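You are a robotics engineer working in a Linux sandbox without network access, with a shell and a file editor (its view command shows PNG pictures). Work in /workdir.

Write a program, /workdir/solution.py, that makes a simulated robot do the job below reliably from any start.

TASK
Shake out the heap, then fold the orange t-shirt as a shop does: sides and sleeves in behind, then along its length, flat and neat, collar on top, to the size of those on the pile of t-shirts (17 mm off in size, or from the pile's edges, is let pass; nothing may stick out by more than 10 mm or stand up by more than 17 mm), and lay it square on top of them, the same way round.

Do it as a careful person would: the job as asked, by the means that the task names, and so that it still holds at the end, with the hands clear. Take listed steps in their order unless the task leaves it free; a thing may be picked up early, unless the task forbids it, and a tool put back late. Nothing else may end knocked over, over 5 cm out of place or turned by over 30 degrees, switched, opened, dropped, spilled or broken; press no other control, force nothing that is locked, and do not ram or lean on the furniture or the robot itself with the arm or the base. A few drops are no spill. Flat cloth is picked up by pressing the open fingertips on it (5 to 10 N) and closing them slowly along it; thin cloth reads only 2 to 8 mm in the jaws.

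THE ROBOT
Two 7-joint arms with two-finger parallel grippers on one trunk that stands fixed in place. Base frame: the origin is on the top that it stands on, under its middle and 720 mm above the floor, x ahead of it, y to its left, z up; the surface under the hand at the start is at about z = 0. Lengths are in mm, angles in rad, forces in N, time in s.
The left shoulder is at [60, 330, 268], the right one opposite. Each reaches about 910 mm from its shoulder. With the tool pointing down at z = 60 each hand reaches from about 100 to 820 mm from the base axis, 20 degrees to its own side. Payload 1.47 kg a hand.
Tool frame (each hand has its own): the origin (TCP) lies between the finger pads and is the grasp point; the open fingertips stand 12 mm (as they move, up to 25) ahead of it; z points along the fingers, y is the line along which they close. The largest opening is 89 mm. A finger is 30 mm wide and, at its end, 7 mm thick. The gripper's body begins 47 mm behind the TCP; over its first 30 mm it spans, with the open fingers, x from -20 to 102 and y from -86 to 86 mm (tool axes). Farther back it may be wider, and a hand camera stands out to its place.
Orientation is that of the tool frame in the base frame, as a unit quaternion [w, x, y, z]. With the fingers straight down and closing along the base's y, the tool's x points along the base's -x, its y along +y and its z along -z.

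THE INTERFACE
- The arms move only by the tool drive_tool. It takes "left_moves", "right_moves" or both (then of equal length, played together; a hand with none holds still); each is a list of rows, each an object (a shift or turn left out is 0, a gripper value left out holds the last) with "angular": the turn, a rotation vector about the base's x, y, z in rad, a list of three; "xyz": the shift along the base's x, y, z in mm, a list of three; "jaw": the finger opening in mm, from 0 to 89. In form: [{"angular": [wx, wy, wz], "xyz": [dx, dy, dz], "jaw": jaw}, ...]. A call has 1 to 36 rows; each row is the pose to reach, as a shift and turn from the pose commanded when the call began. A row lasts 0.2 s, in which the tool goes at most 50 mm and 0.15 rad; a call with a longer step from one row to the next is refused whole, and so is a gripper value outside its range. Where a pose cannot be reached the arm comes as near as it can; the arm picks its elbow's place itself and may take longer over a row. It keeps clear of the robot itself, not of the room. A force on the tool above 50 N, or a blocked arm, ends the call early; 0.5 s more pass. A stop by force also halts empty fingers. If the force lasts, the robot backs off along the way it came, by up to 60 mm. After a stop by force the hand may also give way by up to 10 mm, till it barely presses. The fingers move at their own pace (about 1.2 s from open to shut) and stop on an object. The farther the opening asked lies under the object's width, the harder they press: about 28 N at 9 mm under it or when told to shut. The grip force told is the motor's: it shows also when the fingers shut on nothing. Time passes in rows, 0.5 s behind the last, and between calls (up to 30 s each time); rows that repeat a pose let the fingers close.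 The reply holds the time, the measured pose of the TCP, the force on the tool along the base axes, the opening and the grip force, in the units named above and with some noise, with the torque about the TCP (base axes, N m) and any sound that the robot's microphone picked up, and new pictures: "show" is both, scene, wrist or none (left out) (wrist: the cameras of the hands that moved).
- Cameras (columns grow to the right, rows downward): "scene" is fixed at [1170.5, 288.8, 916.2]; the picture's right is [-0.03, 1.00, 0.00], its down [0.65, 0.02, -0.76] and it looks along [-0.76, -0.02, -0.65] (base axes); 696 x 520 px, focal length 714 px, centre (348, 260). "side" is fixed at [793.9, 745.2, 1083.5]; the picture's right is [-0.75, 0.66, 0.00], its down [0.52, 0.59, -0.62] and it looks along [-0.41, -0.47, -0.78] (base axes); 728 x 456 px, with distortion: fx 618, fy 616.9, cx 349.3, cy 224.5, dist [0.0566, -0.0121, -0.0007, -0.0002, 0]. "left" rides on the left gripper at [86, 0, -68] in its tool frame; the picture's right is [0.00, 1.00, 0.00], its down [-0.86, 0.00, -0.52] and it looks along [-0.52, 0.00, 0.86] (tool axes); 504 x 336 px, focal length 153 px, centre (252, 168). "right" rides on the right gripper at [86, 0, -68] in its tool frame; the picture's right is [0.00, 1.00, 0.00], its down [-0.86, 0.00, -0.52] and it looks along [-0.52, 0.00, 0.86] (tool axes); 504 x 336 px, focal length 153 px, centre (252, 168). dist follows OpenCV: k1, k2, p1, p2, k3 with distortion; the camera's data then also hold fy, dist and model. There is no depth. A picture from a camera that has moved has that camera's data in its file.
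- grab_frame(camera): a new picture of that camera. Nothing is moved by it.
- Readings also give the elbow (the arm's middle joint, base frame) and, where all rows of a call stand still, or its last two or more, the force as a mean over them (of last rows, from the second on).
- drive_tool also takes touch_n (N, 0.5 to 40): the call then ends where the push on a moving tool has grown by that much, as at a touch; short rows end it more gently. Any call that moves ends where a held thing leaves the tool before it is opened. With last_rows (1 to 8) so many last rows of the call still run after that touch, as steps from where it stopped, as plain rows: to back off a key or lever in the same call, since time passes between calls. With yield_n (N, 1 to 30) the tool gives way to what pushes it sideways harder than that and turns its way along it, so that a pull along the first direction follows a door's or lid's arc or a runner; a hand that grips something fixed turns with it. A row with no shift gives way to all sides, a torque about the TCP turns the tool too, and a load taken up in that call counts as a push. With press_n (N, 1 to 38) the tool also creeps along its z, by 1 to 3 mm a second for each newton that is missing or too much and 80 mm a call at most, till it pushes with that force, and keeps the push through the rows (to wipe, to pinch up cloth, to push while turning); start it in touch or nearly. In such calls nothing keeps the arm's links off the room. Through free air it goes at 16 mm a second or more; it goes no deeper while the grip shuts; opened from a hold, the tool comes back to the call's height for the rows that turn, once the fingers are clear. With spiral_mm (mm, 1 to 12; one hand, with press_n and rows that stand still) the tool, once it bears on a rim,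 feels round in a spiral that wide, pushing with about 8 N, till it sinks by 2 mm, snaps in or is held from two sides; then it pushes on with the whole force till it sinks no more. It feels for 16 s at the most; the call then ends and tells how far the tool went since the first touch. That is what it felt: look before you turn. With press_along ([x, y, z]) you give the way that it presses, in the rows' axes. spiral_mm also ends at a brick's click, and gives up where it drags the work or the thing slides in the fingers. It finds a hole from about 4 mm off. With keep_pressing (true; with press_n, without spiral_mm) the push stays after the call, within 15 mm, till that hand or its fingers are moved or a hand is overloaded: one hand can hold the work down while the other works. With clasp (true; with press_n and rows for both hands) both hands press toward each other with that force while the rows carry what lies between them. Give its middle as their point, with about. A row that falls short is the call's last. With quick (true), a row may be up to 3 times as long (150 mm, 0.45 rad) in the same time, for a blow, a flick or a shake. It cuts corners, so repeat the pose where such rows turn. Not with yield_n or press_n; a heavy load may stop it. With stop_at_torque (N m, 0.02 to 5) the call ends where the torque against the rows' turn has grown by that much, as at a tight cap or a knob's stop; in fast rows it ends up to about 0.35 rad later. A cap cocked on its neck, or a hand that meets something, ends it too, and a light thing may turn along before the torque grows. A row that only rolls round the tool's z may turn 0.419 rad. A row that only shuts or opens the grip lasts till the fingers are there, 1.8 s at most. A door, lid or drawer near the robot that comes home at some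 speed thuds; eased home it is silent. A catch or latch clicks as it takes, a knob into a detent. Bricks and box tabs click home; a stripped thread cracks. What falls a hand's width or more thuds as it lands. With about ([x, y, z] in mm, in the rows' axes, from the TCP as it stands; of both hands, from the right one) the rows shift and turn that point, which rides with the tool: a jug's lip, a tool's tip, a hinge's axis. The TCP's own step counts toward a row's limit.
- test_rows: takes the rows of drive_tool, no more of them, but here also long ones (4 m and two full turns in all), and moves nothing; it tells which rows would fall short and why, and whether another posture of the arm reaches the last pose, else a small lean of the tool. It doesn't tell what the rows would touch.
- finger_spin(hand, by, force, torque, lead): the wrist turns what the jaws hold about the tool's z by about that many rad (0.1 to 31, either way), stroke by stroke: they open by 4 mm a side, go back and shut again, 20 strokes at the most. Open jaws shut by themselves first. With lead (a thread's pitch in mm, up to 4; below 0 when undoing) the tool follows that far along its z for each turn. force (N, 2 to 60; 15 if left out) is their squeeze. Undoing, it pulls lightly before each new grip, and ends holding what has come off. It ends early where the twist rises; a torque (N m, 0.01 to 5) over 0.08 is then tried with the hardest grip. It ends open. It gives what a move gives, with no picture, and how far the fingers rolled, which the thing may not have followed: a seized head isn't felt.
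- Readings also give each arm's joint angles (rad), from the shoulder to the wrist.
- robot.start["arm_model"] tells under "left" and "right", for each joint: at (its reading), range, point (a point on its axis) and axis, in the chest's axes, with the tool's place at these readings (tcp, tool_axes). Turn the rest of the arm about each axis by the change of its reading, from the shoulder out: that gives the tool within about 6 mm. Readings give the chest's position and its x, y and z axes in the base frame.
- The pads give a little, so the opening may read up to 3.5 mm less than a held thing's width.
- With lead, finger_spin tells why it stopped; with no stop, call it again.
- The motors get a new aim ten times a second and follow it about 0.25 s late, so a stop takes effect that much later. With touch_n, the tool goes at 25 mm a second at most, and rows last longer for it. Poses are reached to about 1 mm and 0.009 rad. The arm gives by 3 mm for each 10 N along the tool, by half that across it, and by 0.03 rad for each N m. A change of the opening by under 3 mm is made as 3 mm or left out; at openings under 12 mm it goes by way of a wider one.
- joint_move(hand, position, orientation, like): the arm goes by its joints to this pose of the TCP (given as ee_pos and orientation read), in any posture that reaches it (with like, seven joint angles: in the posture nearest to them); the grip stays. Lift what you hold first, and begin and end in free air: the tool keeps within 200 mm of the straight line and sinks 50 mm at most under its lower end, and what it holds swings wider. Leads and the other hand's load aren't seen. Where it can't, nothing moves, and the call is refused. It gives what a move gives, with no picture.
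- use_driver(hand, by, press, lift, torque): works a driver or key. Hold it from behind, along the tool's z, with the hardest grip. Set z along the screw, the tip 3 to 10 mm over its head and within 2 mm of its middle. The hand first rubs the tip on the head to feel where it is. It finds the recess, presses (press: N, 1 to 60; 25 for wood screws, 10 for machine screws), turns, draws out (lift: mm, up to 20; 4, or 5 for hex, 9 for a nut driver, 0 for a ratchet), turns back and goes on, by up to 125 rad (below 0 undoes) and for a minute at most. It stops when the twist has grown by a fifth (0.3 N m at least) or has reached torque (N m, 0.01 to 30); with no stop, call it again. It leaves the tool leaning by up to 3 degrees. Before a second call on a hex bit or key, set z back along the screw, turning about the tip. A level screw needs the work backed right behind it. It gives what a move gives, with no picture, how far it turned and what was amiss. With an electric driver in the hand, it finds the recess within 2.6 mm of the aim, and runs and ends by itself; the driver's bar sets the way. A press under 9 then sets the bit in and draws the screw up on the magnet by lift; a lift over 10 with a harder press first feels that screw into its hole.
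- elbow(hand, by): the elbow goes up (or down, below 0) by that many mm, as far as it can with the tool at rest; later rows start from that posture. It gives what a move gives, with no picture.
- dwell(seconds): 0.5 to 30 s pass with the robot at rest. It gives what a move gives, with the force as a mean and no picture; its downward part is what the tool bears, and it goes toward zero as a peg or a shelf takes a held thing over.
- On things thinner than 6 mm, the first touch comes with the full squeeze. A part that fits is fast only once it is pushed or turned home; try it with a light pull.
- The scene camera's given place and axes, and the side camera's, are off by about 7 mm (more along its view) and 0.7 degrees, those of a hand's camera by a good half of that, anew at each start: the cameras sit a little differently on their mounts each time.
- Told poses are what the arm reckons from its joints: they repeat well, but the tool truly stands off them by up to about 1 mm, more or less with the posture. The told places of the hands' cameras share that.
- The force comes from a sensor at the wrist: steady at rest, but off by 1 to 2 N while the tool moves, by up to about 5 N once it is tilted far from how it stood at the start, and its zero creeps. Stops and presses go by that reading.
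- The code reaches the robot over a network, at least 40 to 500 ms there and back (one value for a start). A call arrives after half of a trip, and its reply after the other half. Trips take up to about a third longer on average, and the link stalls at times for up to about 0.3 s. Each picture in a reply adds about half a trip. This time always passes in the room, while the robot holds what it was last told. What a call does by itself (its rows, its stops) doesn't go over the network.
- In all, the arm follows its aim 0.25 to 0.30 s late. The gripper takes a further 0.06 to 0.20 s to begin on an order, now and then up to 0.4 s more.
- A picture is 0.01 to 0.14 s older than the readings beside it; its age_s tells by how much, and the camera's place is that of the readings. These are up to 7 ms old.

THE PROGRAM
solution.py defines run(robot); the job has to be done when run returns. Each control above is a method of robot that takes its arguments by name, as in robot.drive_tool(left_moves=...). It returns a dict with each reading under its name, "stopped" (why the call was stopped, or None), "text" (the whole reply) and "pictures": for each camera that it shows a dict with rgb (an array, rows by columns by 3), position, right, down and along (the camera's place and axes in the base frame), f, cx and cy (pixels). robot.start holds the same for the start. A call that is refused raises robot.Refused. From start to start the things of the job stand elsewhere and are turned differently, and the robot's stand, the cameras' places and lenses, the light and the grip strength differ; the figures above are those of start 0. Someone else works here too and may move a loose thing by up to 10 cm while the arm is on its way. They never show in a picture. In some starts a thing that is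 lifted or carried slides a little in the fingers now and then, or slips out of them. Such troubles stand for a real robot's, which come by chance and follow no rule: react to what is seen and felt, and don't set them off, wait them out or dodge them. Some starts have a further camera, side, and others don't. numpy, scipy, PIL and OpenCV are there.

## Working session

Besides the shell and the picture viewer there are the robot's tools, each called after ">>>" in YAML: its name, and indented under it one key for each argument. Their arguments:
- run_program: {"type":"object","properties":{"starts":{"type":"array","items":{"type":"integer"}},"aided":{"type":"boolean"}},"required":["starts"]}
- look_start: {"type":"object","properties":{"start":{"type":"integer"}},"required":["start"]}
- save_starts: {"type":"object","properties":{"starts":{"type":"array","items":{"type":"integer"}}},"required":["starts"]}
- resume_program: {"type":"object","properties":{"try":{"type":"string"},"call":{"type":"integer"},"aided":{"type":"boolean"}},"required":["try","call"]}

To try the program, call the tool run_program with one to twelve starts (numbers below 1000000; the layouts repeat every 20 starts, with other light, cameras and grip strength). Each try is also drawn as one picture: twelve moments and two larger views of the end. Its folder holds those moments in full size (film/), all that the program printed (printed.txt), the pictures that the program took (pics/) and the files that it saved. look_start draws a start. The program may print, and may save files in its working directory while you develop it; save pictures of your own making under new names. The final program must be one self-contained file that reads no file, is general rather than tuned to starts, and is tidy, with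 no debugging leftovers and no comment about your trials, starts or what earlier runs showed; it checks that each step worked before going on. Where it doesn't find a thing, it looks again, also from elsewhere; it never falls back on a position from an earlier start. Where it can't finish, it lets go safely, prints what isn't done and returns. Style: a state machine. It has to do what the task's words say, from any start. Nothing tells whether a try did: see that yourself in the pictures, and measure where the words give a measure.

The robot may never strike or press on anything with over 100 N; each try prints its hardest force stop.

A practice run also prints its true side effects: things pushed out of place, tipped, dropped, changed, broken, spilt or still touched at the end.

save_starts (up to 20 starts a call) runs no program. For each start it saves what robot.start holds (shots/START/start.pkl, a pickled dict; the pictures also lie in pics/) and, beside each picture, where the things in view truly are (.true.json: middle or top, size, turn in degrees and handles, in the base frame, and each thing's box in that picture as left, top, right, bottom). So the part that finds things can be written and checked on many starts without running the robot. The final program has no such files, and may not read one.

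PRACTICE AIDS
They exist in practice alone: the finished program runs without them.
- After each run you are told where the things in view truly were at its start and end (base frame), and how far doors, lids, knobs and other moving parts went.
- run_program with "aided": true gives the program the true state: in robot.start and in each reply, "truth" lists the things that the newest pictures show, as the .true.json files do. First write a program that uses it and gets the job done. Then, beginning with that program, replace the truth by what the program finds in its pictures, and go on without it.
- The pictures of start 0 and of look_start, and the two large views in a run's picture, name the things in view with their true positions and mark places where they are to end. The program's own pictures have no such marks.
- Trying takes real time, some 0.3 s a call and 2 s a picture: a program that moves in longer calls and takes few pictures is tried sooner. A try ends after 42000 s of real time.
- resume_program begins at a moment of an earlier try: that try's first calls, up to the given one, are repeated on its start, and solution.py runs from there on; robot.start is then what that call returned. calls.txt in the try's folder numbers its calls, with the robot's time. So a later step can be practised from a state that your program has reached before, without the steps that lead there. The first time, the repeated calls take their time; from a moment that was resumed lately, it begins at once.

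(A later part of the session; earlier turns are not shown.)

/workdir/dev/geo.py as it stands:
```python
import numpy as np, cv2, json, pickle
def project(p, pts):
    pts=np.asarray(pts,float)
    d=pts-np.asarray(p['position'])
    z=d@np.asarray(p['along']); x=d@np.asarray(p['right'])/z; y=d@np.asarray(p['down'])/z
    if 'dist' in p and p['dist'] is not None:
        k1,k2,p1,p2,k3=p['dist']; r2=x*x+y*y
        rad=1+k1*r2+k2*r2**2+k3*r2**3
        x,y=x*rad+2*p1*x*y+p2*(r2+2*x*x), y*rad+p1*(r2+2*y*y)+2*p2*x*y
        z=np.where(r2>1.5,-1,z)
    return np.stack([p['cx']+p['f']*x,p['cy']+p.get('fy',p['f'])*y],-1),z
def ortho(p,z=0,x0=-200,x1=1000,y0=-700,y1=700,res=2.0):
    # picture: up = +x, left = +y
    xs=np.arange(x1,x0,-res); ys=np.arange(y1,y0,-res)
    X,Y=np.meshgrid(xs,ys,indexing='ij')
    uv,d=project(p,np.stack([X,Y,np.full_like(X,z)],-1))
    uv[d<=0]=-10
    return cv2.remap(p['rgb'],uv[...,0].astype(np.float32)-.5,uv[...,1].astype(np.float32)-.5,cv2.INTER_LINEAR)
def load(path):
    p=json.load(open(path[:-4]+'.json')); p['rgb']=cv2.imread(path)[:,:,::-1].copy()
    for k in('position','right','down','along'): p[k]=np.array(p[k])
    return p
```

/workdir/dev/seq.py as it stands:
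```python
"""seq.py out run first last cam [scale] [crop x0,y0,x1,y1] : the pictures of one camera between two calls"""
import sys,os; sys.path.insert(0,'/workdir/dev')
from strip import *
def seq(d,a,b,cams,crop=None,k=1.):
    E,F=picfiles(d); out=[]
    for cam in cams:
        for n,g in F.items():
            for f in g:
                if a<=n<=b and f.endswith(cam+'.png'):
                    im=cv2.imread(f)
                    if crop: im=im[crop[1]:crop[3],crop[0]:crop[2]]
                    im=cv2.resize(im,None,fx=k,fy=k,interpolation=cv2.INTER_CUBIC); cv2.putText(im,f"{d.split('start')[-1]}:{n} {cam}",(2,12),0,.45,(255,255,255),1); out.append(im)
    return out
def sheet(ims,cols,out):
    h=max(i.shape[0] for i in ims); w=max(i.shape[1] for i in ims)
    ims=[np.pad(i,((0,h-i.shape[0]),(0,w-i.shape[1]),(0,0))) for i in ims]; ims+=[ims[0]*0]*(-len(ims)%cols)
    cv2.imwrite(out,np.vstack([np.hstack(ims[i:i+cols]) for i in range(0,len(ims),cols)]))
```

```bash
cd /workdir; cat dev/strip.py; cat dev/says.py; cat dev/endv.py; cat dev/xtra.py dev/x5.py dev/x6.py | head -150
```

```text
"""strip.py out.png size res first run... : overhead view at each LOOK"""
import sys,glob,json,os; sys.path.insert(0,'/workdir/dev')
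import numpy as np,cv2
from geo import project
def picfiles(d):
    """call number -> picture files"""
    files=sorted(glob.glob(d+'/pics/*.png')); groups={}
    for f in files: groups.setdefault(os.path.basename(f)[:3],[]).append(f)
    E=[json.loads(l) for l in open(d+'/log.jsonl')]; calls=[e for e in E if e['call']!='say' and e['r'].get('pics')]
    return E,{e['n']:g for e,g in zip(calls,groups.values())}
def load(f):
    p=json.load(open(f[:-4]+'.json')); p['rgb']=cv2.imread(f); return p
def top(p,c,size,res,z=3,ang=0):
    t=(np.arange(int(size/res))+.5)*res-size/2; A,B=np.meshgrid(-t,-t,indexing='ij'); ca,sa=np.cos(ang),np.sin(ang)
    uv,zz=project(p,np.stack([c[0]+A*ca-B*sa,c[1]+A*sa+B*ca,np.full(A.shape,z)],-1)); uv=(uv-.5).astype('f')
    return cv2.remap(p['rgb'],uv,None,cv2.INTER_CUBIC)
def looks(d):
    E,F=picfiles(d); out=[]; state=''
    for e in E:
        if e['call']=='say' and e['text'].startswith('STATE'): state=e['text'].split()[1]
        if e['call']=='say' and e['text'].startswith('LOOK'):
            z=np.load(f"{d}/patch{e['n']:03d}.npz"); out.append((e['n'],state,F[e['n']-1][0],z['outline'],float(z['z'])))
    return out
if __name__=='__main__':
    out,size,res,sel=sys.argv[1],float(sys.argv[2]),float(sys.argv[3]),eval('np.s_['+sys.argv[4]+']'); rows=[]
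    for d in sys.argv[5:]:
        row=[]
        for n,state,f,o,z in looks(d)[sel]:
            c=(o.min(0)+o.max(0))/2; im=top(load(f),c,size,res,z)
            if os.environ.get('OUT'): cv2.polylines(im,[np.round(((c-o)[:,::-1]+size/2)/res).astype('i4')],True,(255,255,0),1)
            cv2.putText(im,f"{d.split('start')[-1]}:{n} {state}",(2,12),0,.45,(255,255,255),1); row.append(im)
        if row: rows.append(row)
    if os.environ.get('COLS'):
        k=int(os.environ['COLS']); a=sum(rows,[]); rows=[a[i:i+k] for i in range(0,len(a),k)]
    w=max(map(len,rows)); cv2.imwrite(out,np.vstack([np.hstack(r+[r[0]*0]*(w-len(r))) for r in rows]))
import sys,json,glob
for pat in sys.argv[1:]:
  for d in sorted(glob.glob(pat)):
    print('==',d)
    for l in open(d+'/log.jsonl'):
        e=json.loads(l)
        if e['call']=='say': print(' ',e['n'],e['text'].replace(', ',',').replace('.0,',',').replace('.0]',']')[:260])
        elif e['r'].get('stopped') or 'refused' in e['r']: print(' ',e['n'],'  !',(e['r'].get('stopped') or e['r']['refused'])[:110])
import sys; sys.path.insert(0,'/workdir/dev')
from strip import *
import json
LAY=json.load(open('/workdir/dev/layouts.json'))
def pilepos(d):
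    s=int(d.split('start')[-1])%20; l=LAY[s] if isinstance(LAY,list) else LAY[str(s)]; return np.array(l['pile'])*1.,np.radians(l['pyaw']+90)
def endviews(d,after='STATE check',cams=('left','right'),size=380,res=1.25,z=58,most=4):
    E,F=picfiles(d); n0=[e['n'] for e in E if e['call']=='say' and e['text'].startswith(after)]
    if not n0: return []
    c,a=pilepos(d); out=[]
    for n,g in F.items():
        for f in g:
            if n>=n0[0] and f.split('_')[-1][:-4] in cams:
                p=load(f); im=top(p,c,size,res,z,a); h=lambda x,y:(int((size/2-y)/res),int((size/2-x)/res))
                cv2.rectangle(im,h(114.5,94.5),h(-114.5,-94.5),(255,255,0),1)
                cv2.putText(im,f"{d.split('/')[-1]}:{n} {f.split('_')[-1][:-4]} d{np.hypot(*(np.array(p['position'][:2])-c)):.0f}",(2,12),0,.4,(255,255,255),1)
                out.append((np.hypot(*(np.array(p['position'][:2])-c)),im))
    out.sort(key=lambda o:o[0]); return [o[1] for o in out[:most]]
if __name__=='__main__':
    from seq import sheet
    k=int(sys.argv[2]); ims=[]
    for d in sys.argv[3:]:
        v=endviews(d,most=k); ims+=v+[v[0]*0]*(k-len(v)) if v else []
    sheet(ims,4,sys.argv[1])
def falls_short(self, keys):
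    """Asks the robot whether it could follow these tracks from where it is; its objection, if it has one."""
    tracks = np.array(list(keys.values()))
    counts = np.maximum(steps_between(tracks, 110.0, 0.5), 1)
    rows = {}
    for hand, own in zip(keys, subdivide(tracks, counts)[:, 1:37]):
        origin, facing = self.pose(hand)
        rows[hand + "_moves"] = [{"xyz": (position - origin).tolist(), "angular": rotation_vectors(turn @ facing.T).tolist(),
                                  "jaw": float(jaw)} for position, turn, jaw in zip(*tool_poses(self.planner.arms[hand], own), own[:, 7])]
    try:
        text = self.robot.test_rows(**rows)["text"]
    except self.robot.Refused:
        return None
    return text if "would fall short" in text else None

def sidestep(self, hand, mm=90.0):
    """One more view of the same, from a little to that side on which there is most room."""
    arm, (position, turn) = self.planner.arms[hand], self.hands.pose(hand)
    shifts = at_height(mm * direction(heading(turn[:, 1]) + np.array([0, 1, 0.25, 0.75, -0.25, -0.75]) * np.pi), 0)
    postures, miss = arm.step(np.tile(self.hands.joints(hand), (len(shifts), 1)), position + shifts, turn, 6)
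    margins, balls = self.planner.clearance(hand, postures)
    idle = other_hand(hand)
    gaps = self.planner.between_arms({hand: balls, idle: self.planner.arms[idle].balls(self.hands.joints(idle))})
    best = np.argmax(np.min([margins.min(-1), gaps, COMFORT - 10 * np.floor(miss)], 0))
    self.hands.drive({hand: [{"xyz": (shifts[best] * share).tolist()} for share in (0.5, 1, 1, 1)]})
    return self.snap(hand)

Hands.falls_short=falls_short; Eyes.sidestep=sidestep
# diagnostics only: more pictures, truth in the log
SHOW={'on':None}
_drive=Hands.drive
def _d(s,rows,**o):
    if SHOW['on'] and not o.get('press_n'): o['show']=SHOW['on']
    return _drive(s,rows,**o)
Hands.drive=_d
_snap=Eyes.snap; SNAPS=[]
def _s(s,hand): SNAPS.append(hand); return _snap(s,hand)
Eyes.snap=_s
_take=Handling.take
def _t(s,plan,*a):
    try: _take(s,plan,*a)
    finally: s.hands.robot.say('JAWS',[s.hands.width(h) for h in plan.keys])
    for h in s.keys: s.hands.robot.grab_frame(camera=h)
Handling.take=_t
def _shown(name,cls,what):
    f=getattr(cls,name)
    def g(s,*a):
        old=SHOW['on']; SHOW['on']=old or what
        try: return f(s,*a)
        finally: SHOW['on']=old
    setattr(cls,name,g)
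_shown('fold_over',Handling,'wrist')
_carry=Handling.carry
def _c(s,first,last,paces):
    if last!=8: return _carry(s,first,last,paces)
    SHOW['on']='both'
    try: return _carry(s,first,last,paces)
    finally: SHOW['on']=None
Handling.carry=_c
_rel=Handling.release
def _r(s): s.hands.robot.say('RELEASE jaws',[s.hands.width(h) for h in s.keys]); return _rel(s)
Handling.release=_r
_look=Job.look_at_shirt
def _l(s,*a,**k):
    p=_look(s,*a,**k); z=k.get('z',3); hand=SNAPS[-2]; s.hands.robot._hand=hand
    t=getattr(s.hands.robot,'_truth',None)
    if t:
        F=s.pile if z>40 else s.body or s.laid
        if F is not None: report(s,f'z{z:.0f}',F,t)
    return p
Job.look_at_shirt=_l
_w=Logged._w
def _w2(s,name,k,r):
    for t in r.get('truth') or []:
        if t['name'].startswith('orange'): s._truth=t
    _w(s,name,k,r)
Logged._w=_w2; Logged._truth=None
_sq=square_up
_stack_jobs=stack_jobs
_check=Job.check
def _ch(s):
    r=_check(s); s.eyes.sidestep(s.hands.robot._hand); return r
Job.check=_ch
_plf=Places.plan_length_fold
def _p(s,*a):
    return _plf(s,*a)
Places.plan_length_fold=_p
def variant(s):
    global STACK_LEAD,STACK_DIP
    if s in (69,75,56,122,46,57): STACK_LEAD,STACK_DIP=10.0,0.0
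```

```bash
cd /workdir; python3 dev/strip.py view/a.png 520 1.7 -6: runs/017_start122 runs/017_start127 runs/017_start46 runs/017_start34 runs/017_start57; python3 dev/says.py runs/017_start122 runs/017_start127 | cut -c1-220 | grep -v -e LOOK -e RELEASE | tail -75
```

```text
  93 PLAN 13/1 rl  from [[479,61],[353,45]] to [[505,-323],[378,-331]] lean/pitch [[0.1,-0.24,-0.7,-0.24],[-0.1,-0.24,0.7,-0.24]]
  100   ! stopped in row 4 (left hand): the force on the tool changed by as much as was asked; the commanded pose now li
  101 JAWS [4,4]
  105 STATE stack t 280.0 real 3841
  110 square_up {'origin': [662.4,15.7],'angle': 93.4,'size': [215.4,177.2],'top': 0.0}
  110 square_up {'origin': [662.4,15.7],'angle': 93.4,'size': [215.4,177],'top': 0.0}
  114 TRUE z10 [[433,59,7],[429,7,3],[310,6,11],[346,-35,17],[443,3,2]] top 39.0 open 0.26
  114 square_up {'origin': [427.5,-262.1],'angle': -81.2,'size': [221.4,183.8],'top': 0.0}
  114 PLAN 13/4 lr  from [[478,-170],[353,-199]] to [[731,-64],[603,-61]] lean/pitch [[-0.25,0.32,-0.06,0.4],[-0.24,-0.24,0.11,-0.52]]
  122 JAWS [6.3,7.3]
  127 STATE check t 331.1 real 4754
  132 TRUE z57 [[62,19,46],[61,-99,47],[29,30,65],[15,-25,68],[108,-8,43]] top 79.0 open 0.3
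  132 square_up {'origin': [670.9,17.4],'angle': 88.6,'size': [227,198.3],'top': 0.0}
== runs/017_start127
  0 STATE survey t 0.0 real 0
  20 square_up {'origin': [611.1,12.3],'angle': 111.5,'size': [216,177.7],'top': 0.0}
  20 square_up {'origin': [611,12.5],'angle': 111.4,'size': [216.4,177.6],'top': 0.0}
  20 STATE inspect t 30.8 real 107
  24 STATE shake_out t 36.1 real 126
  24 PLAN 2/5 lr l:room 2@3.0 from [[752,335],[600,207]] to [[336,125],[597,-165]] lean/pitch [[0,0.49,-0,0],[-0,0,0,0]]
  31 JAWS [4.1,4.1]
  35   ! stopped in row 13 (right hand): the force on the tool changed by as much as was asked; the commanded pose now 
  39 STATE inspect t 89.8 real 1630
  44 STATE spread t 98.7 real 1658
  44 PLAN 1/11 lr l:joint 1@9.0 from [[213,-76],[421,-266]] to [[457,293],[176,323]] lean/pitch [[0,-0.43,-0.11,0.64],[0,0.07,0.5,-0.25]]
  51 JAWS [3.2,3.5]
  55   ! stopped in row 6 (right hand): the force on the tool changed by as much as was asked; the commanded pose now l
  59 STATE inspect t 164.9 real 3332
  65 TRUE z3 [[5,143,9],[-10,-160,7],[307,153,5],[317,-229,15],[414,5,2]] top 22.0 open 0.94
  65 fit_body {'origin': [318.5,326.5],'angle': -95.8,'width': 321,'reach': 426.0}
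  65 STATE fold_sides t 179.1 real 3379
  65 PLAN 6/4 lr  from [[447,283],[462,5]] to [[347,293],[286,23]] lean/pitch [[0,-0.07,-0.71,-0.16],[0,-0.22,0.7,0]]
  72 JAWS [3.5,2.3]
  76 STATE fold_sides t 203.8 real 3809
  81 TRUE z5 [[4,31,19],[-7,-159,8],[309,37,17],[319,-230,15],[415,2,2]] top 33.0 open 0.74
  81 fit_strip {'origin': [309.3,338],'angle': -94.7,'width': 184,'reach': 434.4}
  81 PLAN 1/16 lr l:self 1@0.0 from [[178,294],[78,49]] to [[268,286],[317,30]] lean/pitch [[0,0.18,0.7,-0.06],[0,-0.28,-0.7,0]]
  87   ! stopped in row 3 (left hand): the arm was blocked (arm near the robot's body); the commanded pose is now the m
  87 JAWS [36.5,35.7]
  87 SETBACK fold_sides a hand met something on its way down
  88 STATE fold_sides t 232.7 real 3904
  94 TRUE z5 [[16,41,19],[1,-149,8],[321,41,17],[326,-226,15],[426,5,2]] top 33.0 open 0.74
  94 fit_strip {'origin': [309.2,337.5],'angle': -94.7,'width': 184,'reach': 435.0}
  94 PLAN 1/19 lr l:self 1@0.0 from [[178,293],[78,49]] to [[268,286],[317,29]] lean/pitch [[0,0.18,0.7,0.04],[0,-0.28,-0.7,0]]
  99   ! stopped in row 3 (left hand): the arm was blocked (arm near the robot's body); the commanded pose is now the m
  99 JAWS [36.5,35.7]
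  99 SETBACK fold_sides a hand met something on its way down
  100 STATE fold_sides t 263.3 real 4004
  106 TRUE z5 [[15,41,19],[1,-149,8],[320,41,17],[325,-226,15],[426,5,2]] top 33.0 open 0.74
  106 fit_strip {'origin': [308.9,338],'angle': -94.6,'width': 184,'reach': 436.0}
  106 PLAN 1/19 lr l:self 1@0.0 from [[178,293],[79,49]] to [[267,286],[316,30]] lean/pitch [[0,0.22,0.7,-0.05],[0,-0.27,-0.7,0]]
  111   ! stopped in row 4 (left hand): the arm was blocked (arm near the robot's body); the commanded pose is now the m
  111 JAWS [36,36]
  111 SETBACK fold_sides a hand met something on its way down
  112 STATE fold_sides t 296.3 real 4122
  118 TRUE z5 [[16,42,19],[1,-148,8],[321,41,17],[325,-226,15],[426,4,2]] top 33.0 open 0.74
  118 fit_strip {'origin': [308.9,338.5],'angle': -94.6,'width': 184,'reach': 435.4}
  118 PLAN 2/22 lr r:post 2@0.8 from [[175,264],[76,47]] to [[266,257],[319,27]] lean/pitch [[0,0.47,0.7,-0],[0,-0.21,-0.7,0]]
  124 JAWS [3.5,3.2]
  128 STATE fold_sides t 340.0 real 4628
  133 TRUE z5 [[16,41,19],[27,-84,8],[325,64,13],[339,38,34],[424,8,2]] top 50.0 open 0.49
  133 fit_strip {'origin': [314.5,335.6],'angle': -93.5,'width': 173.4,'reach': 430.8}
  133 STATE fold_length t 348.3 real 4661
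  133 PLAN 10/5 lr  from [[368,307],[221,292]] to [[346,-68],[200,-59]] lean/pitch [[0.16,-0.51,-0.7,-0.22],[-0.05,0.28,0.69,-0.2]]
  140 JAWS [4.1,6.4]
  144 STATE stack t 382.7 real 5113
  149 square_up {'origin': [611.8,10.7],'angle': 111.2,'size': [215,177.3],'top': 0.0}
  149 square_up {'origin': [611.7,10.7],'angle': 111.3,'size': [215,176.9],'top': 0.0}
  152 TRUE z10 [[414,23,7],[438,-82,12],[342,50,12],[359,26,21],[434,-6,2]] top 47.0 open 0.25
  152 square_up {'origin': [292.3,4.4],'angle': -94.5,'size': [217.4,184.2],'top': 0.0}
  152 PLAN 11/7 lr  from [[363,81],[234,80]] to [[701,-42],[578,-78]] lean/pitch [[-0.19,0.56,-0.02,0.38],[0.17,0.43,-0.24,0.35]]
  159 JAWS [7.5,6.7]
  163 STATE check t 423.0 real 5793
  168 TRUE z57 [[79,85,54],[51,-48,48],[26,-49,61],[17,-53,64],[102,-17,43]] top 84.0 open 0.26
  168 square_up {'origin': [618.9,10.7],'angle': 108.9,'size': [226,179.7],'top': 0.0}
```

View /workdir/view/a.png

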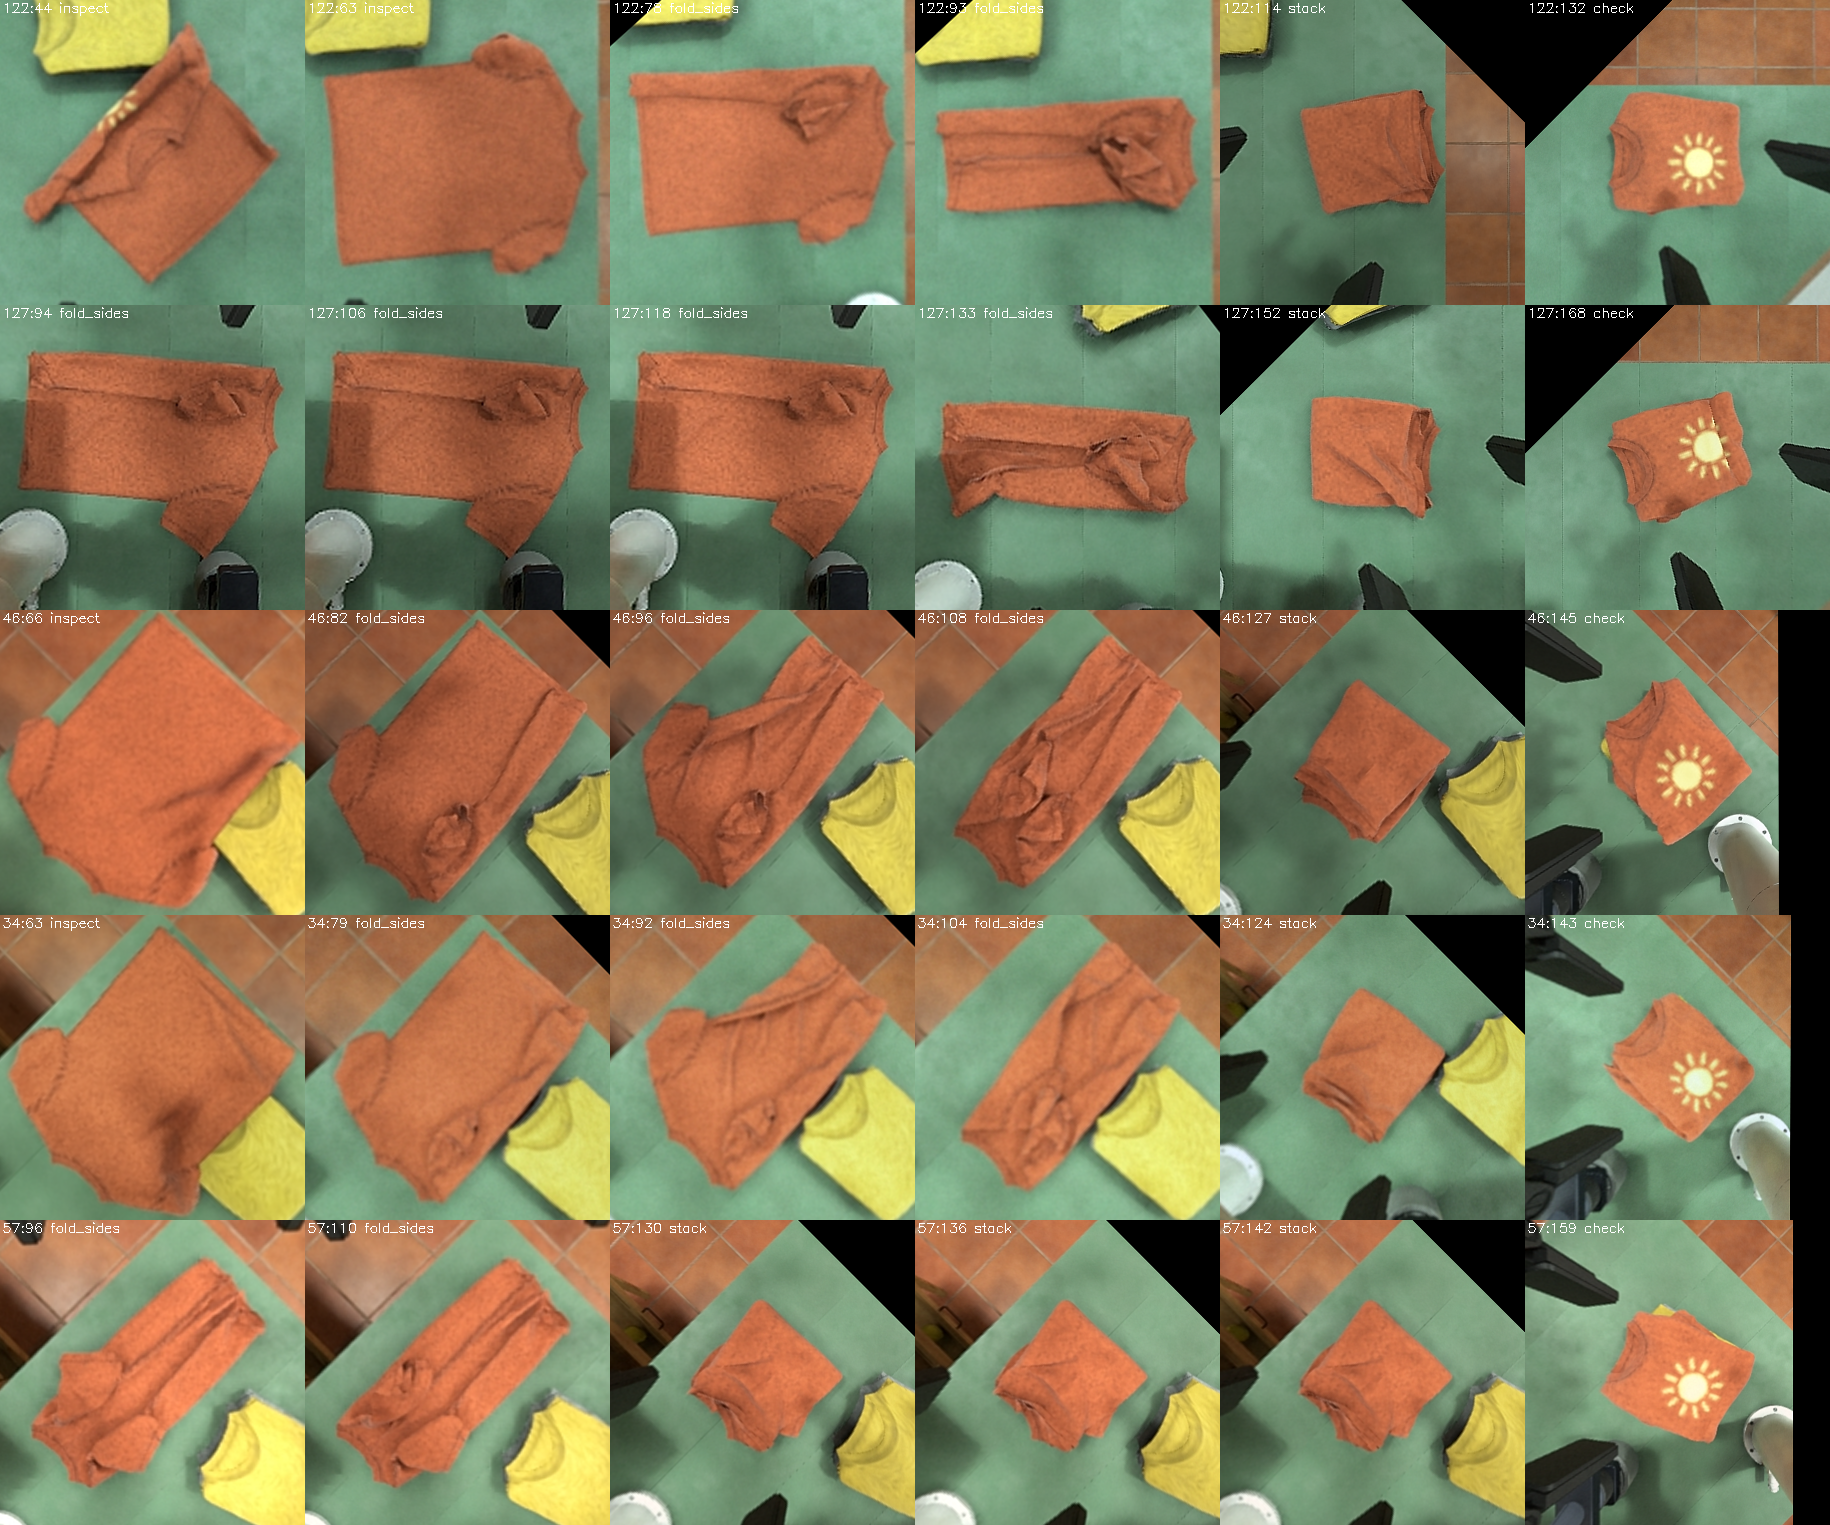

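```bash
cd /workdir; python3 dev/says.py runs/017_start46 runs/017_start34 runs/017_start57 | cut -c1-200 | grep -e == -e PLAN -e fit_body -e SETB -e '!' -e fit_strip | grep -v 'changed by as much' ; cat dev/chl.py
```

```text
== runs/017_start46
  24 PLAN 15/24 lr  from [[317,56],[515,38]] to [[110,34],[400,-227]] lean/pitch [[0,-0,0,-0],[0,-0,0,-0]]
  46 PLAN 0/2 lr r:pile 0@7.0 from [[254,167],[480,-6]] to [[602,-1],[412,-212]] lean/pitch [[0,0,0.5,-0],[0,0.04,0.43,0.19]]
  66 fit_body {'origin': [519.6,-122.3],'angle': 140.6,'width': 326,'reach': 435.0}
  66 PLAN 9/12 rl  from [[409,-210],[174,-55]] to [[480,-123],[276,69]] lean/pitch [[0,-0,0.7,0],[0,-0,0.7,0]]
  82 fit_strip {'origin': [532,-115.8],'angle': 142.4,'width': 184,'reach': 440.0}
  82 PLAN 17/18 l  from [[548,44]] to [[481,-42]] lean/pitch [[0,0,-0.7,0]]
  96 fit_strip {'origin': [530.1,-119.1],'angle': 141.8,'width': 184,'reach': 437.0}
  96 PLAN 14/9 l  from [[385,203]] to [[291,83]] lean/pitch [[0,-0.27,-0.7,0]]
  108 fit_strip {'origin': [526.1,-123.4],'angle': 140.5,'width': 182.2,'reach': 435.6}
  108 PLAN 14/1 rl  from [[464,-145],[548,-57]] to [[231,46],[309,140]] lean/pitch [[-0.1,0.25,0.7,0.27],[-0.1,-0.29,0.7,-0.3]]
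  127 PLAN -1/9 lr r:room -1@11.0 arms 4@11.0 from [[423,60],[338,-51]] to [[132,-186],[225,-290]] lean/pitch [[-0.25,-0.16,-0.13,-0.39],[0.26,0.06,0.23,0.3]]
== runs/017_start34
  24 PLAN 19/24 lr  from [[373,48],[547,-47]] to [[110,34],[400,-227]] lean/pitch [[0,-0,0,-0],[0,-0,0,-0]]
  44 PLAN 16/1 lr  from [[251,154],[478,-9]] to [[585,-17],[398,-226]] lean/pitch [[0,0,0.5,-0],[0,-0,-0.5,0]]
  63 fit_body {'origin': [506.7,-130.5],'angle': 141,'width': 323,'reach': 418.8}
  63 PLAN 17/4 rl  from [[399,-216],[143,-42]] to [[465,-135],[235,72]] lean/pitch [[0,-0,0.7,0],[0,-0,0.7,0]]
  79 fit_strip {'origin': [514.2,-133.1],'angle': 140.8,'width': 184,'reach': 430.0}
  79 PLAN 17/0 l  from [[576,-10]] to [[510,-91]] lean/pitch [[0,0,-0.7,0]]
  92 fit_strip {'origin': [512.7,-137.3],'angle': 139.8,'width': 184,'reach': 426.2}
  92 PLAN 12/6 l  from [[377,203]] to [[267,73]] lean/pitch [[0,-0.2,-0.62,0.05]]
  104 fit_strip {'origin': [514.9,-133.9],'angle': 142,'width': 181.9,'reach': 429.4}
  104 PLAN 6/1 rl  from [[446,-162],[539,-70]] to [[161,61],[241,164]] lean/pitch [[-0.1,0.23,0.7,0.23],[-0.1,-0.23,0.7,-0.23]]
  124 PLAN 5/10 lr  from [[360,82],[280,-23]] to [[126,-179],[227,-264]] lean/pitch [[-0.29,-0.22,-0.15,0.01],[-0.16,0.18,-0.19,0.65]]
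== runs/017_start57
  24 PLAN 22/27 lr  from [[355,33],[551,10]] to [[95,49],[385,-212]] lean/pitch [[0,-0,0,-0],[0,-0.01,0,-0]]
  45 PLAN 21/1 lr  from [[252,166],[463,-16]] to [[580,17],[373,-170]] lean/pitch [[0,0,0.5,-0],[0,-0,-0.5,0]]
  65 fit_body {'origin': [497.5,-87.3],'angle': 132.8,'width': 324,'reach': 430.2}
  65 PLAN 5/21 rl  from [[377,-158],[140,93]] to [[457,-84],[218,165]] lean/pitch [[0,0,0.7,0],[0,-0.01,0.59,-0.36]]
  80 fit_strip {'origin': [511.3,-75.1],'angle': 137.3,'width': 184,'reach': 431.4}
  80 PLAN -5/92 rl l:room -5@0.8 from [[576,40],[406,211]] to [[513,-29],[336,136]] lean/pitch [[0,0,-0.7,0],[0,0,-0.7,0]]
  96 fit_strip {'origin': [514.6,-79.6],'angle': 137.3,'width': 184,'reach': 436.4}
  96 PLAN 15/1 r  from [[363,205]] to [[337,177]] lean/pitch [[0,-0,0.74,0.07]]
  110 fit_strip {'origin': [510.1,-83.7],'angle': 136,'width': 181.1,'reach': 436.4}
  110 PLAN 13/2 rl  from [[439,-103],[532,-25]] to [[224,104],[308,191]] lean/pitch [[-0.1,0.28,0.63,0.47],[-0.1,-0.26,0.61,-0.09]]
  130 PLAN -20/10 lr l:joint -14@11.0 l:post -20@10.0 arms -20@10.0 from [[418,105],[324,5]] to [[103,-177],[225,-239]] lean/pitch [[-0.23,-0.38,-0.16,0.36],[-0.25,0.16,-0.24,0.71]]
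  130 SETBACK stack the hands have no room to take the shirt there
  136 PLAN -20/11 lr l:post -17@7.0 r:room -20@11.0 arms -7@11.0 from [[419,104],[325,5]] to [[103,-176],[224,-240]] lean/pitch [[0.22,0.42,0.12,0.42],[0.23,-0.03,0.25,0.26]]
  136 SETBACK stack the hands have no room to take the shirt there
  142 PLAN -1/16 lr l:post -1@10.0 from [[419,104],[325,4]] to [[102,-179],[225,-240]] lean/pitch [[0.23,0.39,0.33,-0.2],[0.23,-0.05,0.17,-0.53]]
exec(open('/workdir/dev/replay.py').read())
RoomP=Room
exec(open('/workdir/dev/study.py').read().split("exec(source('abc'))")[1].split('W,L,FW')[0]); RoomT=Room; Room=RoomP
def setup(s):
    if isinstance(s,str):
        R=Run(s); P=R.P; room=P.room; V=[v for h,v in R.V][::-1]; p=find_shirt(V,room.table,R.pile,[400,0],600,step=3.); pts=room.chart.points
        room.find_clutter(V,room.chart.grown(p.covers(pts),50)|(R.pile.distance(pts)<50)|(P.foot_distance(pts)<50)); return P
    l=LAY[s]; P=Planner(pickle.load(open(f'shots/{s}/start.pkl','rb'))); P.room=RoomT(l); P.room.clutter_distance=lambda p:500+0*p[...,0]
    P.pile=Box(np.array(l['pile'])*1.,np.radians(l['pyaw']+90),np.array([235.,198]),42)
    P.room.table=Box(P.room.F.world([-600,-400]),l['ang'],np.array([1200,800.])); P.room.rack=Box(P.room.F.world([-531-400+25,357]),l['ang'],np.array([800,714.])); return P
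def chain(P,F):
    pl=Places(P); t=time.time(); F=Body(F.origin,F.angle,318,432)
    for side in SIDES:
        G=[(np.array([a,side*159.]),np.array([c,side*d])) for a in(30,55,85,120) for c,d in((325,215),(305,205),(345,200))]
        p,n=P.best_of_many([flap_tracks(F,g) for g in G],np.array([.15*(g[0][0]-30)+.6*(215-abs(g[1][1])) for g in G])); print('   side',side,n,why(P,p))
    d,p=pl.plan_length_fold(F,grid([0.],[66.,-66])); print('   half',d,why(P,p))
    jobs,c=pl._after_folding(F,432,d); p,n=P.best_plan(jobs,orders=[HANDS]); print('   stack',round(c),why(P,p),np.round([k[-4,4] for k in p.keys.values()],2),f'{time.time()-t:.0f}s',flush=True)
from seq import sheet
SH=np.array([[0,159],[255,159],[262,185],[322,225],[400,160],[440,50],[426,0]]); SH=np.vstack([SH,(SH*[1,-1])[::-1]])
def draw(P,Fs,tag):
    im=np.full((400,400,3),255,'u1'); h=lambda p:np.round(np.stack([(500-np.asarray(p)[...,1])/2.5,(850-np.asarray(p)[...,0])/2.5],-1)).astype('i4')
    cv2.fillPoly(im,[h(P.room.table.corners())],(190,230,190))
    if hasattr(P.room,'rack'): cv2.fillPoly(im,[h(P.room.rack.corners())],(120,120,160))
    cv2.fillPoly(im,[h(Box(P.pile.origin,P.pile.angle,np.array([229.,189])).corners())],(0,220,240)); cv2.line(im,tuple(h(P.pile.origin)),tuple(h(P.pile.world([114,0]))),(0,0,0),1)
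    for c,r in(((60,330),66),((60,-330),66),((5,0),50)): cv2.circle(im,tuple(h(np.array(c))),int(r/2.5),(90,90,90),-1)
    for F,col in zip(Fs,((0,0,255),(255,0,0))): cv2.polylines(im,[h(F.world(SH))],True,col,1)
    cv2.putText(im,tag,(2,12),0,.45,(0,0,0),1); return im
```

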